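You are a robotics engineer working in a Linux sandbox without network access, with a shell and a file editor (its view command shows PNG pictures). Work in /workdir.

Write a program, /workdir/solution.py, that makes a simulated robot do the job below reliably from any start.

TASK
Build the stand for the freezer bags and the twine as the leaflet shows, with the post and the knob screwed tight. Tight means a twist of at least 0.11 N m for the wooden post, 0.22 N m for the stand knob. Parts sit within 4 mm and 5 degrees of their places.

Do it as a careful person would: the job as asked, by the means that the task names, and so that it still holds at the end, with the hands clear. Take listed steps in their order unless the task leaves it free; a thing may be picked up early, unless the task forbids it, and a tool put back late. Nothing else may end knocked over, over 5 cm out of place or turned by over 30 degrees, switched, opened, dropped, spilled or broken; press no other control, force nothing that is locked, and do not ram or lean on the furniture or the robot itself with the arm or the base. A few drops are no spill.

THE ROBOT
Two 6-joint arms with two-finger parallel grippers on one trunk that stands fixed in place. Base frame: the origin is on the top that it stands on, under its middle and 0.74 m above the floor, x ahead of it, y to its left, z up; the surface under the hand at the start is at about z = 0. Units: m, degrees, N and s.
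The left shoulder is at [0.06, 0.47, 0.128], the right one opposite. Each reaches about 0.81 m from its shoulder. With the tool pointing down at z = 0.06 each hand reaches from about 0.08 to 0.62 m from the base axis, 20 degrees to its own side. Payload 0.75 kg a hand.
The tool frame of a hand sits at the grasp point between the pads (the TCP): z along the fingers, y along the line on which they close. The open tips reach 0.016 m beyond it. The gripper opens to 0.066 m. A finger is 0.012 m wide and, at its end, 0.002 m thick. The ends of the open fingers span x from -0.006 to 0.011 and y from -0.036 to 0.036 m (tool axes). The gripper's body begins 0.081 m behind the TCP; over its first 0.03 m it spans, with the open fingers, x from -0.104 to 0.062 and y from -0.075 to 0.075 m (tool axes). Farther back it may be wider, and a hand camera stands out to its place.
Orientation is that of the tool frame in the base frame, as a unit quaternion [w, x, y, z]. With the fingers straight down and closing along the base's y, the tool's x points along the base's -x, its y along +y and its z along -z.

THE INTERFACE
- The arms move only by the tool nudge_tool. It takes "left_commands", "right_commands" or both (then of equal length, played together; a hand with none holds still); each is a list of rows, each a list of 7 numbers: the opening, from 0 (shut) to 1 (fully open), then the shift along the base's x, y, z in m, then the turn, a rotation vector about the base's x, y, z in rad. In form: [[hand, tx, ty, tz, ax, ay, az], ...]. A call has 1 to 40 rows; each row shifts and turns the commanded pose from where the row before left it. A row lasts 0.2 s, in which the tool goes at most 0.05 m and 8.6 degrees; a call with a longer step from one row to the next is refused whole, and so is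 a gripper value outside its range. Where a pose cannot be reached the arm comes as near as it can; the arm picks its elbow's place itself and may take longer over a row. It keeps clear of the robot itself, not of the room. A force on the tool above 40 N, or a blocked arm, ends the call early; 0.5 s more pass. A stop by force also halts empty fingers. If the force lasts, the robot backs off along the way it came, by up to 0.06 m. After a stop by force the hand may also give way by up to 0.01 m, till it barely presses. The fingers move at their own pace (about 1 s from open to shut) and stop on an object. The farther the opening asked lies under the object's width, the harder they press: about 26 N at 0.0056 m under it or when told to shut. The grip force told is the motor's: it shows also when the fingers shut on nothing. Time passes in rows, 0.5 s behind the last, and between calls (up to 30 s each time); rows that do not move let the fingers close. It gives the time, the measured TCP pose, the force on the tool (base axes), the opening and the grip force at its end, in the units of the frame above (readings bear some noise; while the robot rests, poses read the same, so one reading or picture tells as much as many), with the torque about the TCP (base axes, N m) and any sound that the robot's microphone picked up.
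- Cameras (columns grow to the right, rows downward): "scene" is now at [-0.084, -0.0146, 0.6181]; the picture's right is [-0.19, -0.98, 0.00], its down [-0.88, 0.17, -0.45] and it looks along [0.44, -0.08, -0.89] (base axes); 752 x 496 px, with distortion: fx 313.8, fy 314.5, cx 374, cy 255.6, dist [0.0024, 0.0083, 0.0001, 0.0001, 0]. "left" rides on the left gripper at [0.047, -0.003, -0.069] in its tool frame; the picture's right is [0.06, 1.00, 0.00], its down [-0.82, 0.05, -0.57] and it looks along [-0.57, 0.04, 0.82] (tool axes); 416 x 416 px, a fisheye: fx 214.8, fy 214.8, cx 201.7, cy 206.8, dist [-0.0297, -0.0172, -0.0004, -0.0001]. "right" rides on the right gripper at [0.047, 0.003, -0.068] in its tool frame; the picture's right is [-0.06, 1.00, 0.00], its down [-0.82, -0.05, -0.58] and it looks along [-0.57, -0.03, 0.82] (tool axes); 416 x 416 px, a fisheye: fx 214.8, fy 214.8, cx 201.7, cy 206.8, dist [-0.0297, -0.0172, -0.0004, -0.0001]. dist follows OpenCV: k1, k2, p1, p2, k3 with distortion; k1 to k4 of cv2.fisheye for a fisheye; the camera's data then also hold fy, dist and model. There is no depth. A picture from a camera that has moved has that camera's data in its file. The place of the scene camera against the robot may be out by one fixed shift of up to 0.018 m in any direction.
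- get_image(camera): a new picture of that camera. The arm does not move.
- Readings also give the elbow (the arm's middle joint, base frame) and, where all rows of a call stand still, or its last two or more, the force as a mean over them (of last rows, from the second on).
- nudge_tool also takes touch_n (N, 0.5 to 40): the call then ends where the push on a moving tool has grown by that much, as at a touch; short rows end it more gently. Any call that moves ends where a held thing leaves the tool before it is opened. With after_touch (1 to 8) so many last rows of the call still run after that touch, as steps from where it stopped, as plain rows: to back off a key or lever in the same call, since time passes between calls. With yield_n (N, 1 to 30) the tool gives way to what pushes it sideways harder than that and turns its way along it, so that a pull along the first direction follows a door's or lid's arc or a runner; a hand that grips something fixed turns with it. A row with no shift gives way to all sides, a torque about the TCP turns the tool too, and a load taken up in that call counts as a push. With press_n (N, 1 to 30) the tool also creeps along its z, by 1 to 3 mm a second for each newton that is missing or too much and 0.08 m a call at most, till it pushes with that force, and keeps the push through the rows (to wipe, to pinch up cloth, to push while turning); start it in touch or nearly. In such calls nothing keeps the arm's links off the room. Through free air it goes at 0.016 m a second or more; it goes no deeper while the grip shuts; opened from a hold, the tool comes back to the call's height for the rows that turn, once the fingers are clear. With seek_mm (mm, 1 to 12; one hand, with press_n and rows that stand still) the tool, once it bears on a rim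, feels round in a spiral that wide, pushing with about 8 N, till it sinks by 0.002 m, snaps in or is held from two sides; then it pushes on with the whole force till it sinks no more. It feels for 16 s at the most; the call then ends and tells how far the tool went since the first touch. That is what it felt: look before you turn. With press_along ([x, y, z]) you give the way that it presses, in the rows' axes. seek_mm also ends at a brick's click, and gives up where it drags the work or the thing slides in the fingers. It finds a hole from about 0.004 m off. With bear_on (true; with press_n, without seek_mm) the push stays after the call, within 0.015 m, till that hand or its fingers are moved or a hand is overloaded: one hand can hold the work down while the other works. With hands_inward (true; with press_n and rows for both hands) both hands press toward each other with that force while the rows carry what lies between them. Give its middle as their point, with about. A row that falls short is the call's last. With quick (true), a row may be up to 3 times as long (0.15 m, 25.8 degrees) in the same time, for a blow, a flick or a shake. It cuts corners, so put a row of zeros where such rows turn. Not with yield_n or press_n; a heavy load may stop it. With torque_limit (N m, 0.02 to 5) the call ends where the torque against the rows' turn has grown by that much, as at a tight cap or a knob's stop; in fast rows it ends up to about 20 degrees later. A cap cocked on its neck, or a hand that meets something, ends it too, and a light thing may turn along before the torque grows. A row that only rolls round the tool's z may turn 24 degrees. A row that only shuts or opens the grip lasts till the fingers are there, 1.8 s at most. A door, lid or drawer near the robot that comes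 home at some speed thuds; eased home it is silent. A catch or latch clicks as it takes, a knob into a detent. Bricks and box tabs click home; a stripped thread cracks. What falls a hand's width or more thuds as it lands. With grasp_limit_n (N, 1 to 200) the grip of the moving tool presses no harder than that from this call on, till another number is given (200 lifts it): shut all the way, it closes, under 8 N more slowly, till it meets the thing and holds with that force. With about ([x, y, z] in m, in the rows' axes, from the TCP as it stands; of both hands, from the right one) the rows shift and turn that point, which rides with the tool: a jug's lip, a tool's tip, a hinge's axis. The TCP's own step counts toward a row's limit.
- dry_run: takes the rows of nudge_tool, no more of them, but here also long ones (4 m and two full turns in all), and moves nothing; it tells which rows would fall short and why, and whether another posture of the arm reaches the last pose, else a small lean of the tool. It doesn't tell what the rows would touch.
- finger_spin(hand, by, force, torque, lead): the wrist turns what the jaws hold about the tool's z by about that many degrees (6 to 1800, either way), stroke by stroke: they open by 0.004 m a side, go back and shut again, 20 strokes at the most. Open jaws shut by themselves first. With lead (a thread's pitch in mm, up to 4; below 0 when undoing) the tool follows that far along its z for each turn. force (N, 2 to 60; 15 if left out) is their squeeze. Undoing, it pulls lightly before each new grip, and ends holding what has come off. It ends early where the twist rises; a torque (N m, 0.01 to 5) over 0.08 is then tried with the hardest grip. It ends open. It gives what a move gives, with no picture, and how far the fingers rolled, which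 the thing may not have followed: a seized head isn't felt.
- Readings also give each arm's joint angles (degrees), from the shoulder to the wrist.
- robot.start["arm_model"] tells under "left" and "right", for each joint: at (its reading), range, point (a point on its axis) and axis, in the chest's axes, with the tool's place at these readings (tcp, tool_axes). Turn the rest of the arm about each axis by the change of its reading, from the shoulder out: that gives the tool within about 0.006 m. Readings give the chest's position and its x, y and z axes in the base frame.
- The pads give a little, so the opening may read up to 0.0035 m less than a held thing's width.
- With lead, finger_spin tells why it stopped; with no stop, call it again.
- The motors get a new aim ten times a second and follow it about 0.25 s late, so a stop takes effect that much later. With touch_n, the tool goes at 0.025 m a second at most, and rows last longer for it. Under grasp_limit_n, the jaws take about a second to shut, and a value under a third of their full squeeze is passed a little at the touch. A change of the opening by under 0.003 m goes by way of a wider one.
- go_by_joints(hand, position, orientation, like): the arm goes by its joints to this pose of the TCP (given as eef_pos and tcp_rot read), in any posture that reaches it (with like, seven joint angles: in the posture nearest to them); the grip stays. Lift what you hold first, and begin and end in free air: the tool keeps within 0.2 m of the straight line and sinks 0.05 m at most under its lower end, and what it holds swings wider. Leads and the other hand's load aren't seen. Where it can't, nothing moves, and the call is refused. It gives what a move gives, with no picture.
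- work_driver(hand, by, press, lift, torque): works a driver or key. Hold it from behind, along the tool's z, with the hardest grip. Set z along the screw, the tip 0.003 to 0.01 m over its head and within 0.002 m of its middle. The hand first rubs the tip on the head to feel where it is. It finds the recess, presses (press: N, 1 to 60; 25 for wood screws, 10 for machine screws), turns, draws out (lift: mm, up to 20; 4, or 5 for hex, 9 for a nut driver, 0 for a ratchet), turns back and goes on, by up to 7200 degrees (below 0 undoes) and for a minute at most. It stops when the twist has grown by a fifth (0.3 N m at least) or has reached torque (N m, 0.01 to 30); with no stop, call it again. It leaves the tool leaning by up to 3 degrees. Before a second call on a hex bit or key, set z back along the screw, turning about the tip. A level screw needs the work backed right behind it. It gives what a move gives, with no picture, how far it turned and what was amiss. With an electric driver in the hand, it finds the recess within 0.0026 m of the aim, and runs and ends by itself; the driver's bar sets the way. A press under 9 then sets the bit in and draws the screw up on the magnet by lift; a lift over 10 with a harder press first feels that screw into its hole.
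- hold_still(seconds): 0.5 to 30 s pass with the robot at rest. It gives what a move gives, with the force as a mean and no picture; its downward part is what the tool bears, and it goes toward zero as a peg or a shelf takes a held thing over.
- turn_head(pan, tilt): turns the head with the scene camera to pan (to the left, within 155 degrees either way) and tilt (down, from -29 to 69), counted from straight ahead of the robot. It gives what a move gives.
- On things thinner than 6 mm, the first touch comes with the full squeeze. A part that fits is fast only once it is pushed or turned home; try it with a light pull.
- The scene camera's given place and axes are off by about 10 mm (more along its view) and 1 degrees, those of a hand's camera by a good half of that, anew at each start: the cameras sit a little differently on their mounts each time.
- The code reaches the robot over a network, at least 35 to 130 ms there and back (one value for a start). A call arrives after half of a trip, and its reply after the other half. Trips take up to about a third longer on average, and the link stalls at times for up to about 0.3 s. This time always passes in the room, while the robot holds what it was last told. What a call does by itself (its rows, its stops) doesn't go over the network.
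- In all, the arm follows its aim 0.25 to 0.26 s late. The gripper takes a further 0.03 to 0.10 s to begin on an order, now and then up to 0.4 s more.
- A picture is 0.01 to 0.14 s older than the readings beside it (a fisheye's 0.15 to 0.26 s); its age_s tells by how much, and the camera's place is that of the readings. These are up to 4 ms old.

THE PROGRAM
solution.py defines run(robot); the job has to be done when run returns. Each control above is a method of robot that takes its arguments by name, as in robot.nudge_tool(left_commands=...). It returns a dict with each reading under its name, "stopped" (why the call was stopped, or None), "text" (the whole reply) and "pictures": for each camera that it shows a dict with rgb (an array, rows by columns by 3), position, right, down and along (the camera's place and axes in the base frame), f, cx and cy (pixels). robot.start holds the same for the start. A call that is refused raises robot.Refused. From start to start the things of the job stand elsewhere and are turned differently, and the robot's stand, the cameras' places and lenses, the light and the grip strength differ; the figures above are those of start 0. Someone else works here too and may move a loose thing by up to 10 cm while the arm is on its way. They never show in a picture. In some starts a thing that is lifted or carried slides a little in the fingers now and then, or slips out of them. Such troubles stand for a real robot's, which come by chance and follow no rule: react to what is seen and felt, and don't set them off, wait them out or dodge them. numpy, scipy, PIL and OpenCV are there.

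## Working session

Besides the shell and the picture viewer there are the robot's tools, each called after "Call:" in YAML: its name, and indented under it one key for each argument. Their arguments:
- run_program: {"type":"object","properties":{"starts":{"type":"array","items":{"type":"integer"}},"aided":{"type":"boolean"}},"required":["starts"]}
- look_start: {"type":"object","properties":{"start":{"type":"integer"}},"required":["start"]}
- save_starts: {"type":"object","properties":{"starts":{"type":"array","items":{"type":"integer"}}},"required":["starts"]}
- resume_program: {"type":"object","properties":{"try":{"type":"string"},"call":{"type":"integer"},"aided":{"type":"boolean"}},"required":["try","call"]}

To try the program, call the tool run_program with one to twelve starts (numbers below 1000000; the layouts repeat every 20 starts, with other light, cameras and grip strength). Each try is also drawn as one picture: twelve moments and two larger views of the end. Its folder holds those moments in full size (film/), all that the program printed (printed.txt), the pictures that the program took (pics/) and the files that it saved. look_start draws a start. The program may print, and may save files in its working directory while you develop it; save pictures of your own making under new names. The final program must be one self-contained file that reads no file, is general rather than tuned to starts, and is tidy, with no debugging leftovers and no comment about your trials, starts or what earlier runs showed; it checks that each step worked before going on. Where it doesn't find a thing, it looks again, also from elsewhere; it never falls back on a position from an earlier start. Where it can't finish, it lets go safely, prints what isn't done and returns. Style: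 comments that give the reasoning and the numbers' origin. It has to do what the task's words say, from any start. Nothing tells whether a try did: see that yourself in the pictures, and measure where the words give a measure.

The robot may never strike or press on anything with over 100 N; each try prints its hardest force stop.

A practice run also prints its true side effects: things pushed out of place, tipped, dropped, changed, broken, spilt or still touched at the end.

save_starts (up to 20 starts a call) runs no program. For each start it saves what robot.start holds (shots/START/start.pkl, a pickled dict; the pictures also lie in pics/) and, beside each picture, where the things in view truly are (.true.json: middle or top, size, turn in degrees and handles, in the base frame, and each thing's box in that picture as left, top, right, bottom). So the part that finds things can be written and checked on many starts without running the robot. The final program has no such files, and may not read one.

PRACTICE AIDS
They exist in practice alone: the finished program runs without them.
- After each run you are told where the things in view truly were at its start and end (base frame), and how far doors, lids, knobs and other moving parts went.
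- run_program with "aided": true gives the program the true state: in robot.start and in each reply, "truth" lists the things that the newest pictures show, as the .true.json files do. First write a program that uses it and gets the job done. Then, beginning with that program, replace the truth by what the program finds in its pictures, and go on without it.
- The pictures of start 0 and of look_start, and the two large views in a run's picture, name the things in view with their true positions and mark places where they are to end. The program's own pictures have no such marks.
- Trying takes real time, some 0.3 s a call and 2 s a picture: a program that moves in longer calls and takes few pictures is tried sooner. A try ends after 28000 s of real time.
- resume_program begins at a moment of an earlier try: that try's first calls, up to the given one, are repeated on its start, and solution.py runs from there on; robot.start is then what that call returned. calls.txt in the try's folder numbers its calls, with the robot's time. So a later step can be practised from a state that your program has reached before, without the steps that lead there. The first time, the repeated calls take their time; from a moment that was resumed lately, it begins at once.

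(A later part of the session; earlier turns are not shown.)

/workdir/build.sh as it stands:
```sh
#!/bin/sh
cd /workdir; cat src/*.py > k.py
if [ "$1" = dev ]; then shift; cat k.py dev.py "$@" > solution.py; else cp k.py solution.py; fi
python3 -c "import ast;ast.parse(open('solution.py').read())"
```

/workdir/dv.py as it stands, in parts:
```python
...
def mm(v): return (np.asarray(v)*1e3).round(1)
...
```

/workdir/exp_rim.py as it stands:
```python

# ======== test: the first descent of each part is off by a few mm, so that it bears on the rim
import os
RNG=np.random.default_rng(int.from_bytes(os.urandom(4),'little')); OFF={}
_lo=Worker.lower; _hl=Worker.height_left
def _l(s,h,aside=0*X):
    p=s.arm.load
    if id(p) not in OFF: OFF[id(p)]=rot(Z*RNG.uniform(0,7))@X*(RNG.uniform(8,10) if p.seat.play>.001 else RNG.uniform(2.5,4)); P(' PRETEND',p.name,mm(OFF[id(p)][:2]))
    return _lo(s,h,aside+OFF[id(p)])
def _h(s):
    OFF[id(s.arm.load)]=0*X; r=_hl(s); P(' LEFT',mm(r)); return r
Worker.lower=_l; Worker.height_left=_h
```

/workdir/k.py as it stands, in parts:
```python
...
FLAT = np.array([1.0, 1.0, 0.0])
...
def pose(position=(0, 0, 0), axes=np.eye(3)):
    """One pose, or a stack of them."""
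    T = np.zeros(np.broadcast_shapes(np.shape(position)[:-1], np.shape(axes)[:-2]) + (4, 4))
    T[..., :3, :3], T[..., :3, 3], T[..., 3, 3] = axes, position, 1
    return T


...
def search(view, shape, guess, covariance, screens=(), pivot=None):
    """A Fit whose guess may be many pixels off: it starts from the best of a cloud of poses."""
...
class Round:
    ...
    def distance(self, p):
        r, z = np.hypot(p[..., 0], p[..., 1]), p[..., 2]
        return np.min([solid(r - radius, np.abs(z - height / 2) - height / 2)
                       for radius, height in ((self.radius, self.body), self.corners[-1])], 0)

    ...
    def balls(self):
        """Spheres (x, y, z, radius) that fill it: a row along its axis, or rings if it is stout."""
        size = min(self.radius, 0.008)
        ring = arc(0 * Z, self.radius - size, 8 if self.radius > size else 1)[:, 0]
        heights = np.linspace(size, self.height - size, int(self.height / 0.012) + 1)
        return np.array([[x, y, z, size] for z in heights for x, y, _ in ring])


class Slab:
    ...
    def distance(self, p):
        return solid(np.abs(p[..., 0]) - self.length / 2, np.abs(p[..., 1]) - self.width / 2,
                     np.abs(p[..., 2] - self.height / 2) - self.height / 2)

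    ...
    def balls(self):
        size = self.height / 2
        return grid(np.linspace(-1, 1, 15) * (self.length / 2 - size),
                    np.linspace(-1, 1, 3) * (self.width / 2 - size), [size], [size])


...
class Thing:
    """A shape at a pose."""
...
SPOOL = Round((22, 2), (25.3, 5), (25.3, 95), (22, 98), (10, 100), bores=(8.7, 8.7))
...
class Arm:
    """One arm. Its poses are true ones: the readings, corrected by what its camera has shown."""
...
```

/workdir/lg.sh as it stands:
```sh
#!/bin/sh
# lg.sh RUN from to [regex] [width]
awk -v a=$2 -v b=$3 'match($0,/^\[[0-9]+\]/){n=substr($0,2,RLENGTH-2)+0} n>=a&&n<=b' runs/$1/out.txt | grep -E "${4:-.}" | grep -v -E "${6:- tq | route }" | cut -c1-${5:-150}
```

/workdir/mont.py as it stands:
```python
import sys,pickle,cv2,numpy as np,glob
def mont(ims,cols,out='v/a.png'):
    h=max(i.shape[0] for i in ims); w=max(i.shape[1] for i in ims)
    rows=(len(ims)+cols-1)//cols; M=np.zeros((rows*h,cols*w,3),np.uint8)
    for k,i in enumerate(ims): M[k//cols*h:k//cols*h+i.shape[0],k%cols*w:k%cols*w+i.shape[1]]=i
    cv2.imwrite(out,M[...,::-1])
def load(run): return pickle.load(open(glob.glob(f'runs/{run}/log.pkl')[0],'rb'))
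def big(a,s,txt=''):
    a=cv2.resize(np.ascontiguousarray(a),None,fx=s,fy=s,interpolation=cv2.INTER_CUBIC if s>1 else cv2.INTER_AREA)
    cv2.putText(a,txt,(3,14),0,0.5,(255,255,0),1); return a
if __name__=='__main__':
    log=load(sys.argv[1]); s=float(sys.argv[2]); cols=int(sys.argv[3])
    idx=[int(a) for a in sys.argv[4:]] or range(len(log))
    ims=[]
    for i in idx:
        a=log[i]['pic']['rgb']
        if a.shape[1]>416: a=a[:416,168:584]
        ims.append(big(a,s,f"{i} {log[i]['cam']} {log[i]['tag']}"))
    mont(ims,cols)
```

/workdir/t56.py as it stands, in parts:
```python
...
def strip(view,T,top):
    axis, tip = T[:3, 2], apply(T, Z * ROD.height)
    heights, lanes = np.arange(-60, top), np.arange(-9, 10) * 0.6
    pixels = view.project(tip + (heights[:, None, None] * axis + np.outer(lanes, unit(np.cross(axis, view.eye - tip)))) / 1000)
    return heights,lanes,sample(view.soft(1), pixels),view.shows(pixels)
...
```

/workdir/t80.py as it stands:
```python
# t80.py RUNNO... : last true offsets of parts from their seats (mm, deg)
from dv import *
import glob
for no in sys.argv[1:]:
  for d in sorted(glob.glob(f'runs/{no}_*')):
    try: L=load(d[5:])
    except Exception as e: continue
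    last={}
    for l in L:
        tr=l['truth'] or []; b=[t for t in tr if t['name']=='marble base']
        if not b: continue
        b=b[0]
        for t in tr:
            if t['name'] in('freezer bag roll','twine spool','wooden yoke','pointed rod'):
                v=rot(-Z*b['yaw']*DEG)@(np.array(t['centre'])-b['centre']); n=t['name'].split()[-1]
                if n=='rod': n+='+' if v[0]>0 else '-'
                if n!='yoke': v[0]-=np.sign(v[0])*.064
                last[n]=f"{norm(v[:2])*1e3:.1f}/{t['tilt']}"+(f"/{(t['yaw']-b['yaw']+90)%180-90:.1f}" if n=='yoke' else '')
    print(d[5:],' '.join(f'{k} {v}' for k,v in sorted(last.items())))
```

Call:
run_program:
  starts: [302,303,304,305,306,307]
  aided: true

```text
start 302: the program ran to its end; ended at 741 s after 585 calls; force stops 1, the hardest at 40 N; side effects: none; picture: runs/059_start302/film.png
truly, at the start (base frame, m): marble base middle [0.189, -0.057, 0.02], turned 39.0 degrees; pointed rod middle [0.462, 0.344, 0.093], turned -99.0 degrees; pointed rod middle [0.453, 0.29, 0.093], turned -99.0 degrees; freezer bag roll middle [0.509, -0.338, 0.065], turned -100.0 degrees; twine spool middle [0.457, -0.165, 0.05], turned -24.0 degrees; wooden yoke middle [0.305, -0.295, 0.021], turned -90.0 degrees; wooden post middle [0.443, 0.231, 0.085], turned 81.0 degrees; stand knob middle [0.477, 0.087, 0.012], turned -170.0 degrees; post tray middle [0.413, 0.293, 0.017], turned -99.0 degrees; refill tray middle [0.355, -0.295, 0.01], turned -90.0 degrees; bag stand leaflet middle [0.644, 0.006, 0.133], turned -88.0 degrees
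truly, at the end (base frame, m): marble base middle [0.189, -0.057, 0.02], turned 39.0 degrees; pointed rod middle [0.462, 0.344, 0.093], turned -99.0 degrees; pointed rod middle [0.453, 0.29, 0.093], turned -99.0 degrees; freezer bag roll middle [0.509, -0.338, 0.065], turned -100.0 degrees; twine spool middle [0.457, -0.165, 0.05], turned -24.0 degrees; wooden yoke middle [0.305, -0.295, 0.021], turned -90.0 degrees; wooden post middle [0.215, 0.18, 0.012], turned 92.0 degrees; stand knob middle [0.477, 0.087, 0.012], turned -170.0 degrees; refill tray middle [0.355, -0.295, 0.01], turned -90.0 degrees; post tray middle [0.413, 0.293, 0.017], turned -99.0 degrees; blue dish cloth middle [0.29, -0.748, 0.019], its own corners [[0.385, -0.809, 0.004], [0.338, -0.717, 0.002], [0.253, -0.657, 0.001], [0.248, -0.858, 0.002]], 26% lying open
[97] Trying again, since the left arm stopped: stopped in row 40 (left hand): the arm was blocked (hand on something outside); the commanded pose is now the measured
[164] Trying again, since the left hand is caught
[249] Trying again, since the left arm stopped: stopped in row 11 (left hand): the arm was blocked (hand on something outside); the commanded pose is now the measured
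[290] Trying again, since the left hand is caught
[382] Trying again, since the left arm stopped: stopped in row 9 (left hand): the arm was blocked (hand on something outside); the commanded pose is now the measured
[417] Trying again, since the left hand is caught
[504] Trying again, since the left arm stopped: stopped in row 5 (left hand): the force on the tool passed its limit at 40 N (the readings are from after the stop); t
[563] Given up, since the post does not show in the fingers
[585] Not fitted: post, rod, rod, bag roll, twine spool, yoke, knob

start 303: the program ran to its end; ended at 668 s after 541 calls; force stops 0; side effects: none; picture: runs/059_start303/film.png
truly, at the start (base frame, m): marble base middle [0.267, 0.013, 0.02], turned -67.0 degrees; pointed rod middle [0.338, 0.4, 0.093], turned -76.0 degrees; pointed rod middle [0.351, 0.347, 0.093], turned -76.0 degrees; freezer bag roll middle [0.418, -0.075, 0.065], turned -156.0 degrees; twine spool middle [0.109, -0.29, 0.05], turned -11.0 degrees; wooden yoke middle [0.284, -0.284, 0.021], turned -93.0 degrees; wooden post middle [0.366, 0.289, 0.085], turned 104.0 degrees; stand knob middle [0.425, 0.105, 0.012], turned 61.0 degrees; bag stand leaflet middle [0.575, 0.018, 0.133], turned -89.0 degrees; post tray middle [0.314, 0.334, 0.017], turned -76.0 degrees; refill tray middle [0.334, -0.286, 0.01], turned -93.0 degrees
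truly, at the end (base frame, m): marble base middle [0.267, 0.013, 0.02], turned -67.0 degrees; pointed rod middle [0.338, 0.4, 0.093], turned -76.0 degrees; pointed rod middle [0.351, 0.347, 0.093], turned -76.0 degrees; freezer bag roll middle [0.418, -0.075, 0.065], turned -156.0 degrees; twine spool middle [0.109, -0.29, 0.05], turned -11.0 degrees; wooden yoke middle [0.284, -0.284, 0.021], turned -93.0 degrees; wooden post middle [0.073, 0.161, 0.081], turned 56.0 degrees; stand knob middle [0.425, 0.105, 0.012], turned 61.0 degrees; post tray middle [0.314, 0.334, 0.017], turned -76.0 degrees; refill tray middle [0.334, -0.286, 0.01], turned -93.0 degrees; blue dish cloth middle [0.24, -0.698, 0.019], its own corners [[0.335, -0.759, 0.004], [0.288, -0.666, 0.002], [0.203, -0.607, 0.001], [0.199, -0.808, 0.002]], 26% lying open
[92] Trying again, since the left arm stopped: left hand out of reach, approached as far as the arm can
[168] Trying again, since the left hand is caught
[248] Trying again, since the left arm stopped: left hand out of reach, approached as far as the arm can
[282] Trying again, since the left hand is caught
[364] Trying again, since the left arm stopped: left hand out of reach, approached as far as the arm can
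[394] Trying again, since the left hand is caught
[473] Trying again, since the left arm stopped: left hand out of reach, approached as far as the arm can
[506] Given up, since the left arm stopped: left hand out of reach, approached as far as the arm can
[541] Not fitted: post, rod, rod, bag roll, twine spool, yoke, knob

start 304: the program ran to its end; ended at 805 s after 575 calls; force stops 0; side effects: none; picture: runs/059_start304/film.png
truly, at the start (base frame, m): marble base middle [0.297, -0.087, 0.02], turned -92.0 degrees; pointed rod middle [0.335, 0.308, 0.093], turned -80.0 degrees; pointed rod middle [0.345, 0.255, 0.093], turned -80.0 degrees; freezer bag roll middle [0.178, 0.046, 0.065], turned -14.0 degrees; twine spool middle [0.404, -0.219, 0.05], turned -146.0 degrees; wooden yoke middle [0.256, -0.387, 0.021], turned -95.0 degrees; wooden post middle [0.356, 0.196, 0.085], turned 100.0 degrees; stand knob middle [0.44, -0.098, 0.012], turned -145.0 degrees; post tray middle [0.306, 0.244, 0.017], turned -80.0 degrees; refill tray middle [0.305, -0.391, 0.01], turned -95.0 degrees; bag stand leaflet middle [0.591, -0.034, 0.133], turned -92.0 degrees
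truly, at the end (base frame, m): marble base middle [0.274, -0.04, 0.02], turned -87.0 degrees; pointed rod middle [0.335, 0.308, 0.093], turned -80.0 degrees; pointed rod middle [0.345, 0.255, 0.093], turned -80.0 degrees; freezer bag roll middle [0.178, 0.046, 0.065], turned -14.0 degrees; twine spool middle [0.404, -0.219, 0.05], turned -146.0 degrees; wooden yoke middle [0.256, -0.387, 0.021], turned -95.0 degrees; wooden post middle [0.395, 0.478, 0.012], turned 14.0 degrees; stand knob middle [0.44, -0.098, 0.012], turned -145.0 degrees; refill tray middle [0.305, -0.391, 0.01], turned -95.0 degrees; post tray middle [0.306, 0.244, 0.017], turned -80.0 degrees
truly, parts that move: door lever turns from 0 (shut) to 40 (open) degrees: -0 at the start, -0 to -0 on the way, -0 at the end
[134] Trying again, since the left arm stopped: left hand out of reach, approached as far as the arm can
[166] Trying again, since the robot refused go_by_joints: it found no way there; nothing moved
[251] Trying again, since the left arm stopped: left hand out of reach, approached as far as the arm can
[295] Trying again, since the post does not show in the fingers
[386] Trying again, since the left arm stopped: left hand out of reach, approached as far as the arm can
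[436] Trying again, since the post does not show in the fingers
[526] Trying again, since the left arm stopped: left hand out of reach, approached as far as the arm can
[549] Given up, since the left hand is caught
[575] Not fitted: post, rod, rod, bag roll, twine spool, yoke, knob

start 305: the program ran to its end; ended at 879 s after 678 calls; force stops 0; side effects: none; picture: runs/059_start305/film.png
truly, at the start (base frame, m): marble base middle [0.341, -0.045, 0.02], turned -143.0 degrees; pointed rod middle [0.376, 0.25, 0.093], turned -98.0 degrees; pointed rod middle [0.369, 0.197, 0.093], turned -98.0 degrees; freezer bag roll middle [0.184, -0.376, 0.065], turned 141.0 degrees; twine spool middle [0.379, -0.205, 0.05], turned 31.0 degrees; wooden yoke middle [0.285, -0.398, 0.021], turned -81.0 degrees; wooden post middle [0.361, 0.137, 0.085], turned 82.0 degrees; stand knob middle [0.294, 0.136, 0.016], turned 127.0 degrees; post tray middle [0.329, 0.198, 0.017], turned -98.0 degrees; bag stand leaflet middle [0.585, -0.095, 0.133], turned -87.0 degrees; refill tray middle [0.334, -0.39, 0.01], turned -81.0 degrees
truly, at the end (base frame, m): marble base middle [0.341, -0.045, 0.02], turned -143.0 degrees; pointed rod middle [0.376, 0.25, 0.093], turned -98.0 degrees; pointed rod middle [0.369, 0.197, 0.093], turned -98.0 degrees; freezer bag roll middle [0.184, -0.376, 0.065], turned 141.0 degrees; twine spool middle [0.379, -0.205, 0.05], turned 31.0 degrees; wooden yoke middle [0.285, -0.398, 0.021], turned -81.0 degrees; wooden post middle [0.391, 0.459, 0.081], turned -147.0 degrees; stand knob middle [0.294, 0.136, 0.016], turned 127.0 degrees; refill tray middle [0.334, -0.39, 0.01], turned -81.0 degrees; post tray middle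 [0.329, 0.198, 0.017], turned -98.0 degrees
truly, parts that move: door lever turns from 0 (shut) to 40 (open) degrees: -0 at the start, -0 to -0 on the way, -0 at the end
[98] Trying again, since the left arm stopped: left hand out of reach, approached as far as the arm can
[137] Trying again, since the left arm stopped: left hand out of reach, approached as far as the arm can
[232] Trying again, since the left arm stopped: left hand out of reach, approached as far as the arm can
[266] Trying again, since the left arm stopped: left hand out of reach, approached as far as the arm can
[366] Trying again, since the left arm stopped: left hand out of reach, approached as far as the arm can
[373] Trying again, since the post has slipped
[435] Trying again, since the left arm stopped: left hand out of reach, approached as far as the arm can
[488] Given up, since the left arm stopped: left hand out of reach, approached as far as the arm can
[678] Not fitted: post, rod, rod, bag roll, twine spool, yoke, knob

start 306: the program ran to its end; ended at 371 s after 238 calls; force stops 6, the hardest at 56 N; side effects: none; picture: runs/059_start306/film.png
truly, at the start (base frame, m): marble base middle [0.169, 0.029, 0.02], turned 75.0 degrees; pointed rod middle [0.236, 0.328, 0.093], turned -95.0 degrees; pointed rod middle [0.231, 0.274, 0.093], turned -95.0 degrees; freezer bag roll middle [-0.073, -0.171, 0.065], turned -53.0 degrees; twine spool middle [0.237, -0.26, 0.054], turned -8.0 degrees; wooden yoke middle [0.138, -0.236, 0.021], turned -93.0 degrees; wooden post middle [0.225, 0.215, 0.085], turned 85.0 degrees; stand knob middle [0.369, 0.447, 0.012], turned 179.0 degrees; bag stand leaflet middle [0.422, -0.019, 0.133], turned -86.0 degrees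; post tray middle [0.191, 0.274, 0.017], turned -95.0 degrees; refill tray middle [0.188, -0.239, 0.01], turned -93.0 degrees
truly, at the end (base frame, m): marble base middle [0.169, 0.029, 0.02], turned 75.0 degrees; pointed rod middle [0.236, 0.328, 0.093], turned -95.0 degrees; pointed rod middle [0.231, 0.274, 0.093], turned -95.0 degrees; freezer bag roll middle [-0.073, -0.171, 0.065], turned -53.0 degrees; twine spool middle [0.237, -0.26, 0.054], turned -8.0 degrees; wooden yoke middle [0.138, -0.236, 0.021], turned -93.0 degrees; wooden post middle [0.459, 0.274, 0.012], turned -40.0 degrees; stand knob middle [0.369, 0.447, 0.012], turned 179.0 degrees; post tray middle [0.191, 0.274, 0.017], turned -95.0 degrees; refill tray middle [0.188, -0.239, 0.01], turned -93.0 degrees; blue dish cloth middle [0.09, -0.698, 0.019], its own corners [[0.185, -0.759, 0.004], [0.138, -0.667, 0.002], [0.053, -0.607, 0.001], [0.048, -0.808, 0.002]], 26% lying open
[91] Trying again, since the left arm stopped: stopped in row 17 (left hand): the arm was blocked (hand on something outside); the commanded pose is now the measured
[119] Trying again, since the left arm stopped: stopped in row 20 (left hand): the arm was blocked (hand on something outside); the commanded pose is now the measured
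[163] Trying again, since the left arm stopped: stopped in row 6 (left hand): the force on the tool passed its limit at 56 N (the readings are from after the stop); t
[180] Trying again, since the left arm stopped: stopped in row 15 (left hand): the force on the tool passed its limit at 47 N (the readings are from after the stop);
[197] Trying again, since the left arm stopped: stopped in row 9 (left hand): the force on the tool passed its limit at 40 N (the readings are from after the stop); t
[208] Trying again, since the left arm stopped: stopped in row 3 (left hand): the force on the tool passed its limit at 45 N (the readings are from after the stop); t
[219] Trying again, since the left arm stopped: stopped in row 3 (left hand): the force on the tool passed its limit at 52 N (the readings are from after the stop); t
[236] Given up, since the left arm stopped: stopped in row 12 (left hand): the force on the tool passed its limit at 54 N (the readings are from after the stop); the
[238] Not fitted: post, rod, rod, bag roll, twine spool, yoke, knob

start 307: the program ran to its end; ended at 639 s after 457 calls; force stops 1, the hardest at 40 N; side effects: none; picture: runs/059_start307/film.png
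truly, at the start (base frame, m): marble base middle [0.277, 0.049, 0.02], turned -174.0 degrees; pointed rod middle [0.295, 0.313, 0.093], turned -90.0 degrees; pointed rod middle [0.295, 0.259, 0.093], turned -90.0 degrees; freezer bag roll middle [0.234, -0.075, 0.065], turned 22.0 degrees; twine spool middle [0.392, -0.376, 0.05], turned 43.0 degrees; wooden yoke middle [0.198, -0.273, 0.021], turned -91.0 degrees; wooden post middle [0.295, 0.199, 0.085], turned 90.0 degrees; stand knob middle [0.389, 0.364, 0.012], turned -20.0 degrees; bag stand leaflet middle [0.531, -0.101, 0.133], turned -89.0 degrees; post tray middle [0.255, 0.255, 0.017], turned -90.0 degrees; refill tray middle [0.248, -0.273, 0.01], turned -91.0 degrees
truly, at the end (base frame, m): marble base middle [0.277, 0.049, 0.02], turned -174.0 degrees; pointed rod middle [0.295, 0.313, 0.093], turned -90.0 degrees; pointed rod middle [0.295, 0.259, 0.093], turned -90.0 degrees; freezer bag roll middle [0.234, -0.075, 0.065], turned 22.0 degrees; twine spool middle [0.392, -0.376, 0.05], turned 43.0 degrees; wooden yoke middle [0.198, -0.273, 0.021], turned -91.0 degrees; wooden post middle [0.387, 0.497, 0.081], turned 11.0 degrees; stand knob middle [0.389, 0.364, 0.012], turned -20.0 degrees; post tray middle [0.255, 0.255, 0.017], turned -90.0 degrees; refill tray middle [0.248, -0.273, 0.01], turned -91.0 degrees; blue dish cloth middle [0.19, -0.748, 0.019], its own corners [[0.285, -0.809, 0.004], [0.238, -0.717, 0.002], [0.153, -0.657, 0.001], [0.148, -0.858, 0.002]], 26% lying open
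truly, parts that move: door lever turns from 0 (shut) to 40 (open) degrees: -0 at the start, -0 to -0 on the way, -0 at the end
[92] Trying again, since the left arm stopped: stopped in row 14 (left hand): the force on the tool passed its limit at 40 N (the readings are from after the stop);
[163] Trying again, since the left arm stopped: left hand out of reach, approached as far as the arm can
[204] Trying again, since the left hand is caught
[211] Trying again, since the post does not show in the fingers
[275] Trying again, since no clear way for the left arm
[299] Trying again, since the left arm stopped: left hand out of reach, approached as far as the arm can
[392] Trying again, since the left arm stopped: left hand out of reach, approached as far as the arm can
[435] Given up, since the left hand is caught
[457] Not fitted: post, rod, rod, bag roll, twine spool, yoke, knob
```

```bash
cd /workdir && grep -h PRETEND runs/059*/out.txt; sed -i 's/else RNG.uniform(2.5,4));/else RNG.uniform(2.5,4))\/1000;/' exp_rim.py && grep -n "/1000" exp_rim.py | cut -c1-170; ./build.sh dev exp_rim.py
```

```text
[94]  PRETEND post (3679.6 104.8)
[89]  PRETEND post (-1920.3 -2683.1)
[131]  PRETEND post (-1152.4 -3275.0)
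[95]  PRETEND post (-2318.7 -3062.8)
[88]  PRETEND post (2108.4 1428.4)
[89]  PRETEND post (-1455.5 -3166.0)
8:    if id(p) not in OFF: OFF[id(p)]=rot(Z*RNG.uniform(0,7))@X*(RNG.uniform(8,10) if p.seat.play>.001 else RNG.uniform(2.5,4))/1000; P(' PRETEND',p.name,mm(OFF[id(p)][:2
```

Call:
run_program:
  starts: [308]
  aided: true

```text
start 308: the program ran to its end; ended at 1263 s after 1098 calls; force stops 0; side effects: none; picture: runs/060_start308/film.png
truly, at the start (base frame, m): marble base middle [0.201, 0.042, 0.02], turned -59.0 degrees; pointed rod middle [0.345, 0.363, 0.093], turned -90.0 degrees; pointed rod middle [0.345, 0.309, 0.093], turned -90.0 degrees; freezer bag roll middle [0.356, -0.381, 0.065], turned -29.0 degrees; twine spool middle [0.419, -0.066, 0.05], turned -98.0 degrees; wooden yoke middle [0.273, -0.234, 0.021], turned -86.0 degrees; wooden post middle [0.345, 0.249, 0.085], turned 90.0 degrees; stand knob middle [0.442, 0.276, 0.012], turned -13.0 degrees; post tray middle [0.305, 0.305, 0.017], turned -90.0 degrees; refill tray middle [0.323, -0.231, 0.01], turned -86.0 degrees; bag stand leaflet middle [0.594, -0.007, 0.133], turned -91.0 degrees
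truly, at the end (base frame, m): marble base middle [0.204, 0.044, 0.02], turned -62.0 degrees; pointed rod middle [0.174, 0.1, 0.095], turned -137.0 degrees; pointed rod middle [0.234, -0.013, 0.095], turned -152.0 degrees; freezer bag roll middle [0.234, -0.015, 0.091], turned 30.0 degrees; twine spool middle [0.174, 0.1, 0.076], turned -85.0 degrees; wooden yoke middle [0.204, 0.043, 0.171], turned 118.0 degrees; wooden post middle [0.204, 0.044, 0.107], turned 72.0 degrees; stand knob middle [0.204, 0.044, 0.188], turned -77.0 degrees; post tray middle [0.305, 0.305, 0.017], turned -90.0 degrees; refill tray middle [0.323, -0.231, 0.01], turned -86.0 degrees; blue dish cloth middle [0.24, -0.698, 0.019], its own corners [[0.335, -0.759, 0.004], [0.288, -0.666, 0.002], [0.203, -0.607, 0.001], [0.199, -0.808, 0.002]], 26% lying open
[1098] The stand is built.
```

Call:
run_program:
  starts: [309,310,311,312,313]
  aided: true

```text
start 309: the program ran to its end; ended at 1245 s after 1102 calls; force stops 0; side effects: none; picture: runs/061_start309/film.png
truly, at the start (base frame, m): marble base middle [0.291, -0.062, 0.02], turned -93.0 degrees; pointed rod middle [0.398, 0.277, 0.093], turned -116.0 degrees; pointed rod middle [0.375, 0.229, 0.093], turned -116.0 degrees; freezer bag roll middle [0.437, -0.485, 0.065], turned 118.0 degrees; twine spool middle [0.392, -0.161, 0.05], turned 4.0 degrees; wooden yoke middle [0.271, -0.366, 0.021], turned -90.0 degrees; wooden post middle [0.348, 0.175, 0.085], turned 64.0 degrees; stand knob middle [0.196, -0.024, 0.012], turned -81.0 degrees; post tray middle [0.337, 0.243, 0.017], turned -116.0 degrees; bag stand leaflet middle [0.567, -0.133, 0.133], turned -94.0 degrees; refill tray middle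 [0.321, -0.366, 0.01], turned -90.0 degrees
truly, at the end (base frame, m): marble base middle [0.291, -0.043, 0.02], turned -92.0 degrees; pointed rod middle [0.294, 0.021, 0.095], turned -147.0 degrees; pointed rod middle [0.289, -0.107, 0.095], turned -177.0 degrees; freezer bag roll middle [0.293, 0.022, 0.091], turned -153.0 degrees; twine spool middle [0.29, -0.105, 0.076], turned 32.0 degrees; wooden yoke middle [0.292, -0.042, 0.171], turned -92.0 degrees; wooden post middle [0.291, -0.043, 0.107], turned -1.0 degrees; stand knob middle [0.291, -0.043, 0.188], turned 156.0 degrees; refill tray middle [0.321, -0.366, 0.01], turned -90.0 degrees; post tray middle [0.337, 0.243, 0.017], turned -116.0 degrees; bag stand leaflet middle [0.567, -0.133, 0.133], turned -94.0 degrees
[1102] The stand is built.

start 310: the program ran to its end; ended at 1209 s after 1027 calls; force stops 0; side effects: none; picture: runs/061_start310/film.png
truly, at the start (base frame, m): marble base middle [0.164, 0.023, 0.02], turned 80.0 degrees; pointed rod middle [0.392, 0.382, 0.093], turned -85.0 degrees; pointed rod middle [0.397, 0.328, 0.093], turned -85.0 degrees; freezer bag roll middle [0.178, -0.16, 0.065], turned -168.0 degrees; twine spool middle [0.282, -0.438, 0.05], turned -81.0 degrees; wooden yoke middle [0.255, -0.245, 0.021], turned -90.0 degrees; wooden post middle [0.402, 0.268, 0.085], turned 95.0 degrees; stand knob middle [0.201, 0.293, 0.012], turned -87.0 degrees; post tray middle [0.357, 0.32, 0.017], turned -85.0 degrees; refill tray middle [0.305, -0.245, 0.01], turned -90.0 degrees; bag stand leaflet middle [0.548, -0.029, 0.133], turned -99.0 degrees
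truly, at the end (base frame, m): marble base middle [0.163, 0.023, 0.02], turned 79.0 degrees; pointed rod middle [0.175, 0.087, 0.095], turned -137.0 degrees; pointed rod middle [0.151, -0.04, 0.095], turned -111.0 degrees; freezer bag roll middle [0.173, 0.087, 0.091], turned -162.0 degrees; twine spool middle [0.15, -0.039, 0.076], turned -121.0 degrees; wooden yoke middle [0.162, 0.023, 0.171], turned -101.0 degrees; wooden post middle [0.163, 0.023, 0.107], turned 69.0 degrees; stand knob middle [0.163, 0.023, 0.188], turned 171.0 degrees; post tray middle [0.357, 0.32, 0.017], turned -85.0 degrees; refill tray middle [0.305, -0.245, 0.01], turned -90.0 degrees; blue dish cloth middle [0.24, -0.698, 0.019], its own corners [[0.335, -0.759, 0.004], [0.288, -0.666, 0.002], [0.203, -0.607, 0.001], [0.199, -0.808, 0.002]], 26% lying open
[1027] The stand is built.

start 311: the program ran to its end; ended at 1205 s after 1016 calls; force stops 0; side effects: none; picture: runs/061_start311/film.png
truly, at the start (base frame, m): marble base middle [0.206, 0.061, 0.02], turned 133.0 degrees; pointed rod middle [0.378, 0.384, 0.093], turned -105.0 degrees; pointed rod middle [0.364, 0.332, 0.093], turned -105.0 degrees; freezer bag roll middle [0.445, -0.245, 0.065], turned -134.0 degrees; twine spool middle [0.156, -0.176, 0.05], turned 127.0 degrees; wooden yoke middle [0.255, -0.245, 0.021], turned -90.0 degrees; wooden post middle [0.349, 0.274, 0.085], turned 75.0 degrees; stand knob middle [0.427, 0.038, 0.012], turned 53.0 degrees; post tray middle [0.324, 0.338, 0.017], turned -105.0 degrees; refill tray middle [0.305, -0.245, 0.01], turned -90.0 degrees; bag stand leaflet middle [0.594, -0.043, 0.133], turned -90.0 degrees
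truly, at the end (base frame, m): marble base middle [0.206, 0.062, 0.02], turned 133.0 degrees; pointed rod middle [0.162, 0.109, 0.095], turned -167.0 degrees; pointed rod middle [0.249, 0.015, 0.095], turned -108.0 degrees; freezer bag roll middle [0.25, 0.013, 0.091], turned -92.0 degrees; twine spool middle [0.162, 0.109, 0.076], turned 125.0 degrees; wooden yoke middle [0.205, 0.061, 0.171], turned 133.0 degrees; wooden post middle [0.206, 0.062, 0.107], turned 71.0 degrees; stand knob middle [0.206, 0.062, 0.188], turned -40.0 degrees; post tray middle [0.324, 0.338, 0.017], turned -105.0 degrees; refill tray middle [0.305, -0.245, 0.01], turned -90.0 degrees; blue dish cloth middle [0.24, -0.698, 0.019], its own corners [[0.335, -0.759, 0.004], [0.288, -0.667, 0.002], [0.203, -0.607, 0.001], [0.198, -0.808, 0.002]], 26% lying open
[1016] The stand is built.

start 312: the program ran to its end; ended at 1164 s after 1015 calls; force stops 0; side effects: none; picture: runs/061_start312/film.png
truly, at the start (base frame, m): marble base middle [0.221, 0.044, 0.02], turned 15.0 degrees; pointed rod middle [0.395, 0.3, 0.093], turned -126.0 degrees; pointed rod middle [0.363, 0.257, 0.093], turned -126.0 degrees; freezer bag roll middle [0.392, 0.072, 0.065], turned 23.0 degrees; twine spool middle [0.381, -0.158, 0.05], turned -38.0 degrees; wooden yoke middle [0.273, -0.338, 0.021], turned -72.0 degrees; wooden post middle [0.328, 0.208, 0.085], turned 54.0 degrees; stand knob middle [0.253, 0.259, 0.016], turned 157.0 degrees; post tray middle [0.329, 0.277, 0.017], turned -126.0 degrees; bag stand leaflet middle [0.594, 0.06, 0.133], turned -89.0 degrees; refill tray middle [0.321, -0.322, 0.01], turned -72.0 degrees
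truly, at the end (base frame, m): marble base middle [0.221, 0.044, 0.02], turned 14.0 degrees; pointed rod middle [0.282, 0.06, 0.095], turned -128.0 degrees; pointed rod middle [0.159, 0.028, 0.095], turned 128.0 degrees; freezer bag roll middle [0.283, 0.061, 0.091], turned -41.0 degrees; twine spool middle [0.158, 0.028, 0.076], turned -24.0 degrees; wooden yoke middle [0.221, 0.045, 0.171], turned 14.0 degrees; wooden post middle [0.221, 0.044, 0.107], turned 67.0 degrees; stand knob middle [0.221, 0.044, 0.188], turned 115.0 degrees; refill tray middle [0.321, -0.322, 0.01], turned -72.0 degrees; post tray middle [0.329, 0.277, 0.017], turned -126.0 degrees; blue dish cloth middle [0.24, -0.748, 0.019], its own corners [[0.335, -0.809, 0.004], [0.288, -0.716, 0.002], [0.203, -0.657, 0.001], [0.199, -0.858, 0.002]], 26% lying open
[1015] The stand is built.

start 313: the program ran to its end; ended at 1217 s after 1095 calls; force stops 0; side effects: none; picture: runs/061_start313/film.png
truly, at the start (base frame, m): marble base middle [0.261, 0.011, 0.02], turned 53.0 degrees; pointed rod middle [0.297, 0.312, 0.093], turned -92.0 degrees; pointed rod middle [0.295, 0.258, 0.093], turned -92.0 degrees; freezer bag roll middle [0.366, -0.157, 0.065], turned -16.0 degrees; twine spool middle [0.377, -0.271, 0.05], turned 98.0 degrees; wooden yoke middle [0.205, -0.295, 0.021], turned -90.0 degrees; wooden post middle [0.292, 0.198, 0.085], turned 88.0 degrees; stand knob middle [0.391, 0.274, 0.012], turned 101.0 degrees; post tray middle [0.254, 0.256, 0.017], turned -92.0 degrees; bag stand leaflet middle [0.519, 0.009, 0.133], turned -93.0 degrees; refill tray middle [0.255, -0.295, 0.01], turned -90.0 degrees
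truly, at the end (base frame, m): marble base middle [0.261, 0.011, 0.02], turned 53.0 degrees; pointed rod middle [0.3, 0.061, 0.095], turned -144.0 degrees; pointed rod middle [0.223, -0.04, 0.095], turned -162.0 degrees; freezer bag roll middle [0.301, 0.062, 0.091], turned -69.0 degrees; twine spool middle [0.223, -0.04, 0.076], turned 134.0 degrees; wooden yoke middle [0.262, 0.011, 0.171], turned 53.0 degrees; wooden post middle [0.261, 0.011, 0.107], turned -68.0 degrees; stand knob middle [0.261, 0.011, 0.188], turned 78.0 degrees; refill tray middle [0.255, -0.295, 0.01], turned -90.0 degrees; post tray middle [0.254, 0.256, 0.017], turned -92.0 degrees; blue dish cloth middle [0.19, -0.748, 0.019], its own corners [[0.285, -0.809, 0.004], [0.238, -0.717, 0.002], [0.153, -0.657, 0.001], [0.148, -0.858, 0.002]], 26% lying open
[1095] The stand is built.
```

```bash
cd /workdir && cat > t92.py <<'EOF'
import re,glob,sys
for f in sorted(sum([glob.glob(f'runs/{n}_start*/out.txt') for n in sys.argv[1:]],[])):
    o=f[14:17]
    for l in open(f):
        if m:=re.search(r'PRETEND .*?(\w+) \(',l): o+=' | '+m.group(1)
        if m:=re.search(r'LEFT \((\S+)\)',l): o+=f' {float(m.group(1)):.0f}'
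        if (m:=re.search(r'foot <\S+ (\S+) .*tilt(\d+)',l)) and (abs(float(m.group(1)))>1): o+=f' <{m.group(1)},t{m.group(2)}>'
        if l.startswith(('Trying','Given','CRASH')): o+=' !'+l.strip()[19:60]+'!'
    print(o)
EOF
python t92.py 060 061; python t80.py 060 061; python t90.py 060 061
```

```text
308 | post 10 10 1 | rod -2 | rod 21 3 | roll 156 7 | spool 158 10 | yoke 21 -1 | knob 4 0
309 | post 9 -1 <-1.4,t1> | rod 15 <2.1,t3> -4 | rod -1 | roll 158 8 | spool 158 10 | yoke 22 0 | knob 4 -1
310 | post 9 0 | rod -1 <1.2,t1> | rod 19 <2.1,t2> -2 | roll 10 | spool 157 9 | yoke 21 -1 | knob 3 -1
311 | post 9 0 | rod -2 | rod 18 -0 | roll 156 11 | spool 156 10 | yoke 22 -1 | knob 1
312 | post 9 -1 <1.3,t0> | rod -3 | rod 21 <2.7,t1> -1 | roll 155 11 | spool 159 8 | yoke 22 0 | knob 0
313 | post 9 0 <-1.1,t1> | rod 14 <3.0,t4> -1 | rod 20 <6.1,t1> <-4.1,t5> 1 | roll 156 10 | spool 10 | yoke 22 0 | knob -1
060_start308 rod+ 0.5/0 rod- 0.5/0 roll 2.5/0 spool 0.5/0 yoke 1.0/0/0.0
061_start309 rod+ 0.2/0 rod- 0.8/0 roll 1.1/0 spool 2.3/0 yoke 1.4/0/0.0
061_start310 rod+ 1.2/0 rod- 0.3/0 roll 2.5/0 spool 1.1/0 yoke 1.0/0/0.0
061_start311 rod+ 0.4/0 rod- 0.7/0 roll 2.2/0 spool 0.4/0 yoke 1.4/0/0.0
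061_start312 rod+ 1.2/0 rod- 0.5/0 roll 1.5/0 spool 1.0/0 yoke 1.0/0/0.0
061_start313 rod+ 1.2/0 rod- 0.5/0 roll 1.5/0 spool 0.5/0 yoke 1.0/0/0.0
060_start308 224 post ('base', 193, [4, 0, 0])
061_start309 51 draw_near ('spool', 46, [7, -50, 0])
061_start312 533 bag roll ('rod', 522, [1, 4, 0])
061_start312 544 bag roll ('rod', 533, [-1, -5, 0])
061_start313 737 twine spool ('rod', 701, [-4, 1, 0])
061_start313 755 twine spool ('rod', 737, [4, -1, 0])
```

```bash
cd /workdir; ./lg.sh 061_start309 44 52 'route|survey|==' 140; python - <<'EOF'
from dv import *
import types
L=load('061_start309'); a,b=[l for l in L if l['tag'] in('c46','c51')]
sp=lambda l:[t for t in l['truth'] if t['name']=='twine spool'][0]
print(sp(a)['centre'],sp(a)['yaw'],sp(b)['centre'],sp(b)['yaw'],sp(b)['tilt'])
arms=[Arm(types.SimpleNamespace(reading=l['r']),'right') for l in(a,b)]
S=Thing(SPOOL,pose(np.array(sp(a)['centre'])*FLAT))
c,r=arms[0].balls(np.linspace(arms[0].angles,arms[1].angles,12),.03); print(mm((S.distance(c)-r).min(-1)))
EOF
```

```text
[44] == draw_near t 77.9
[46] survey base:4 roll:8 tray:14 tray:14 post:14 rod:14 rod:14 spoo:7 yoke:2 knob:5
[0.392, -0.161, 0.05] 4.0 [0.399, -0.211, 0.05] 5.0 0
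[289.8 261.1 230.5 198.6 165.7 132.9 102.1  75.5  48.5  37.4  53.6  73.4]
```

```bash
cd /workdir && ./build.sh && awk 'length>120{print FILENAME": "FNR}' solution.py; grep -c -i "truth\|PRETEND" solution.py; md5sum solution.py; cp solution.py final_v1.py
```

```text
0
6760bf2ee236af1570307e56f60b1a5c  solution.py
```

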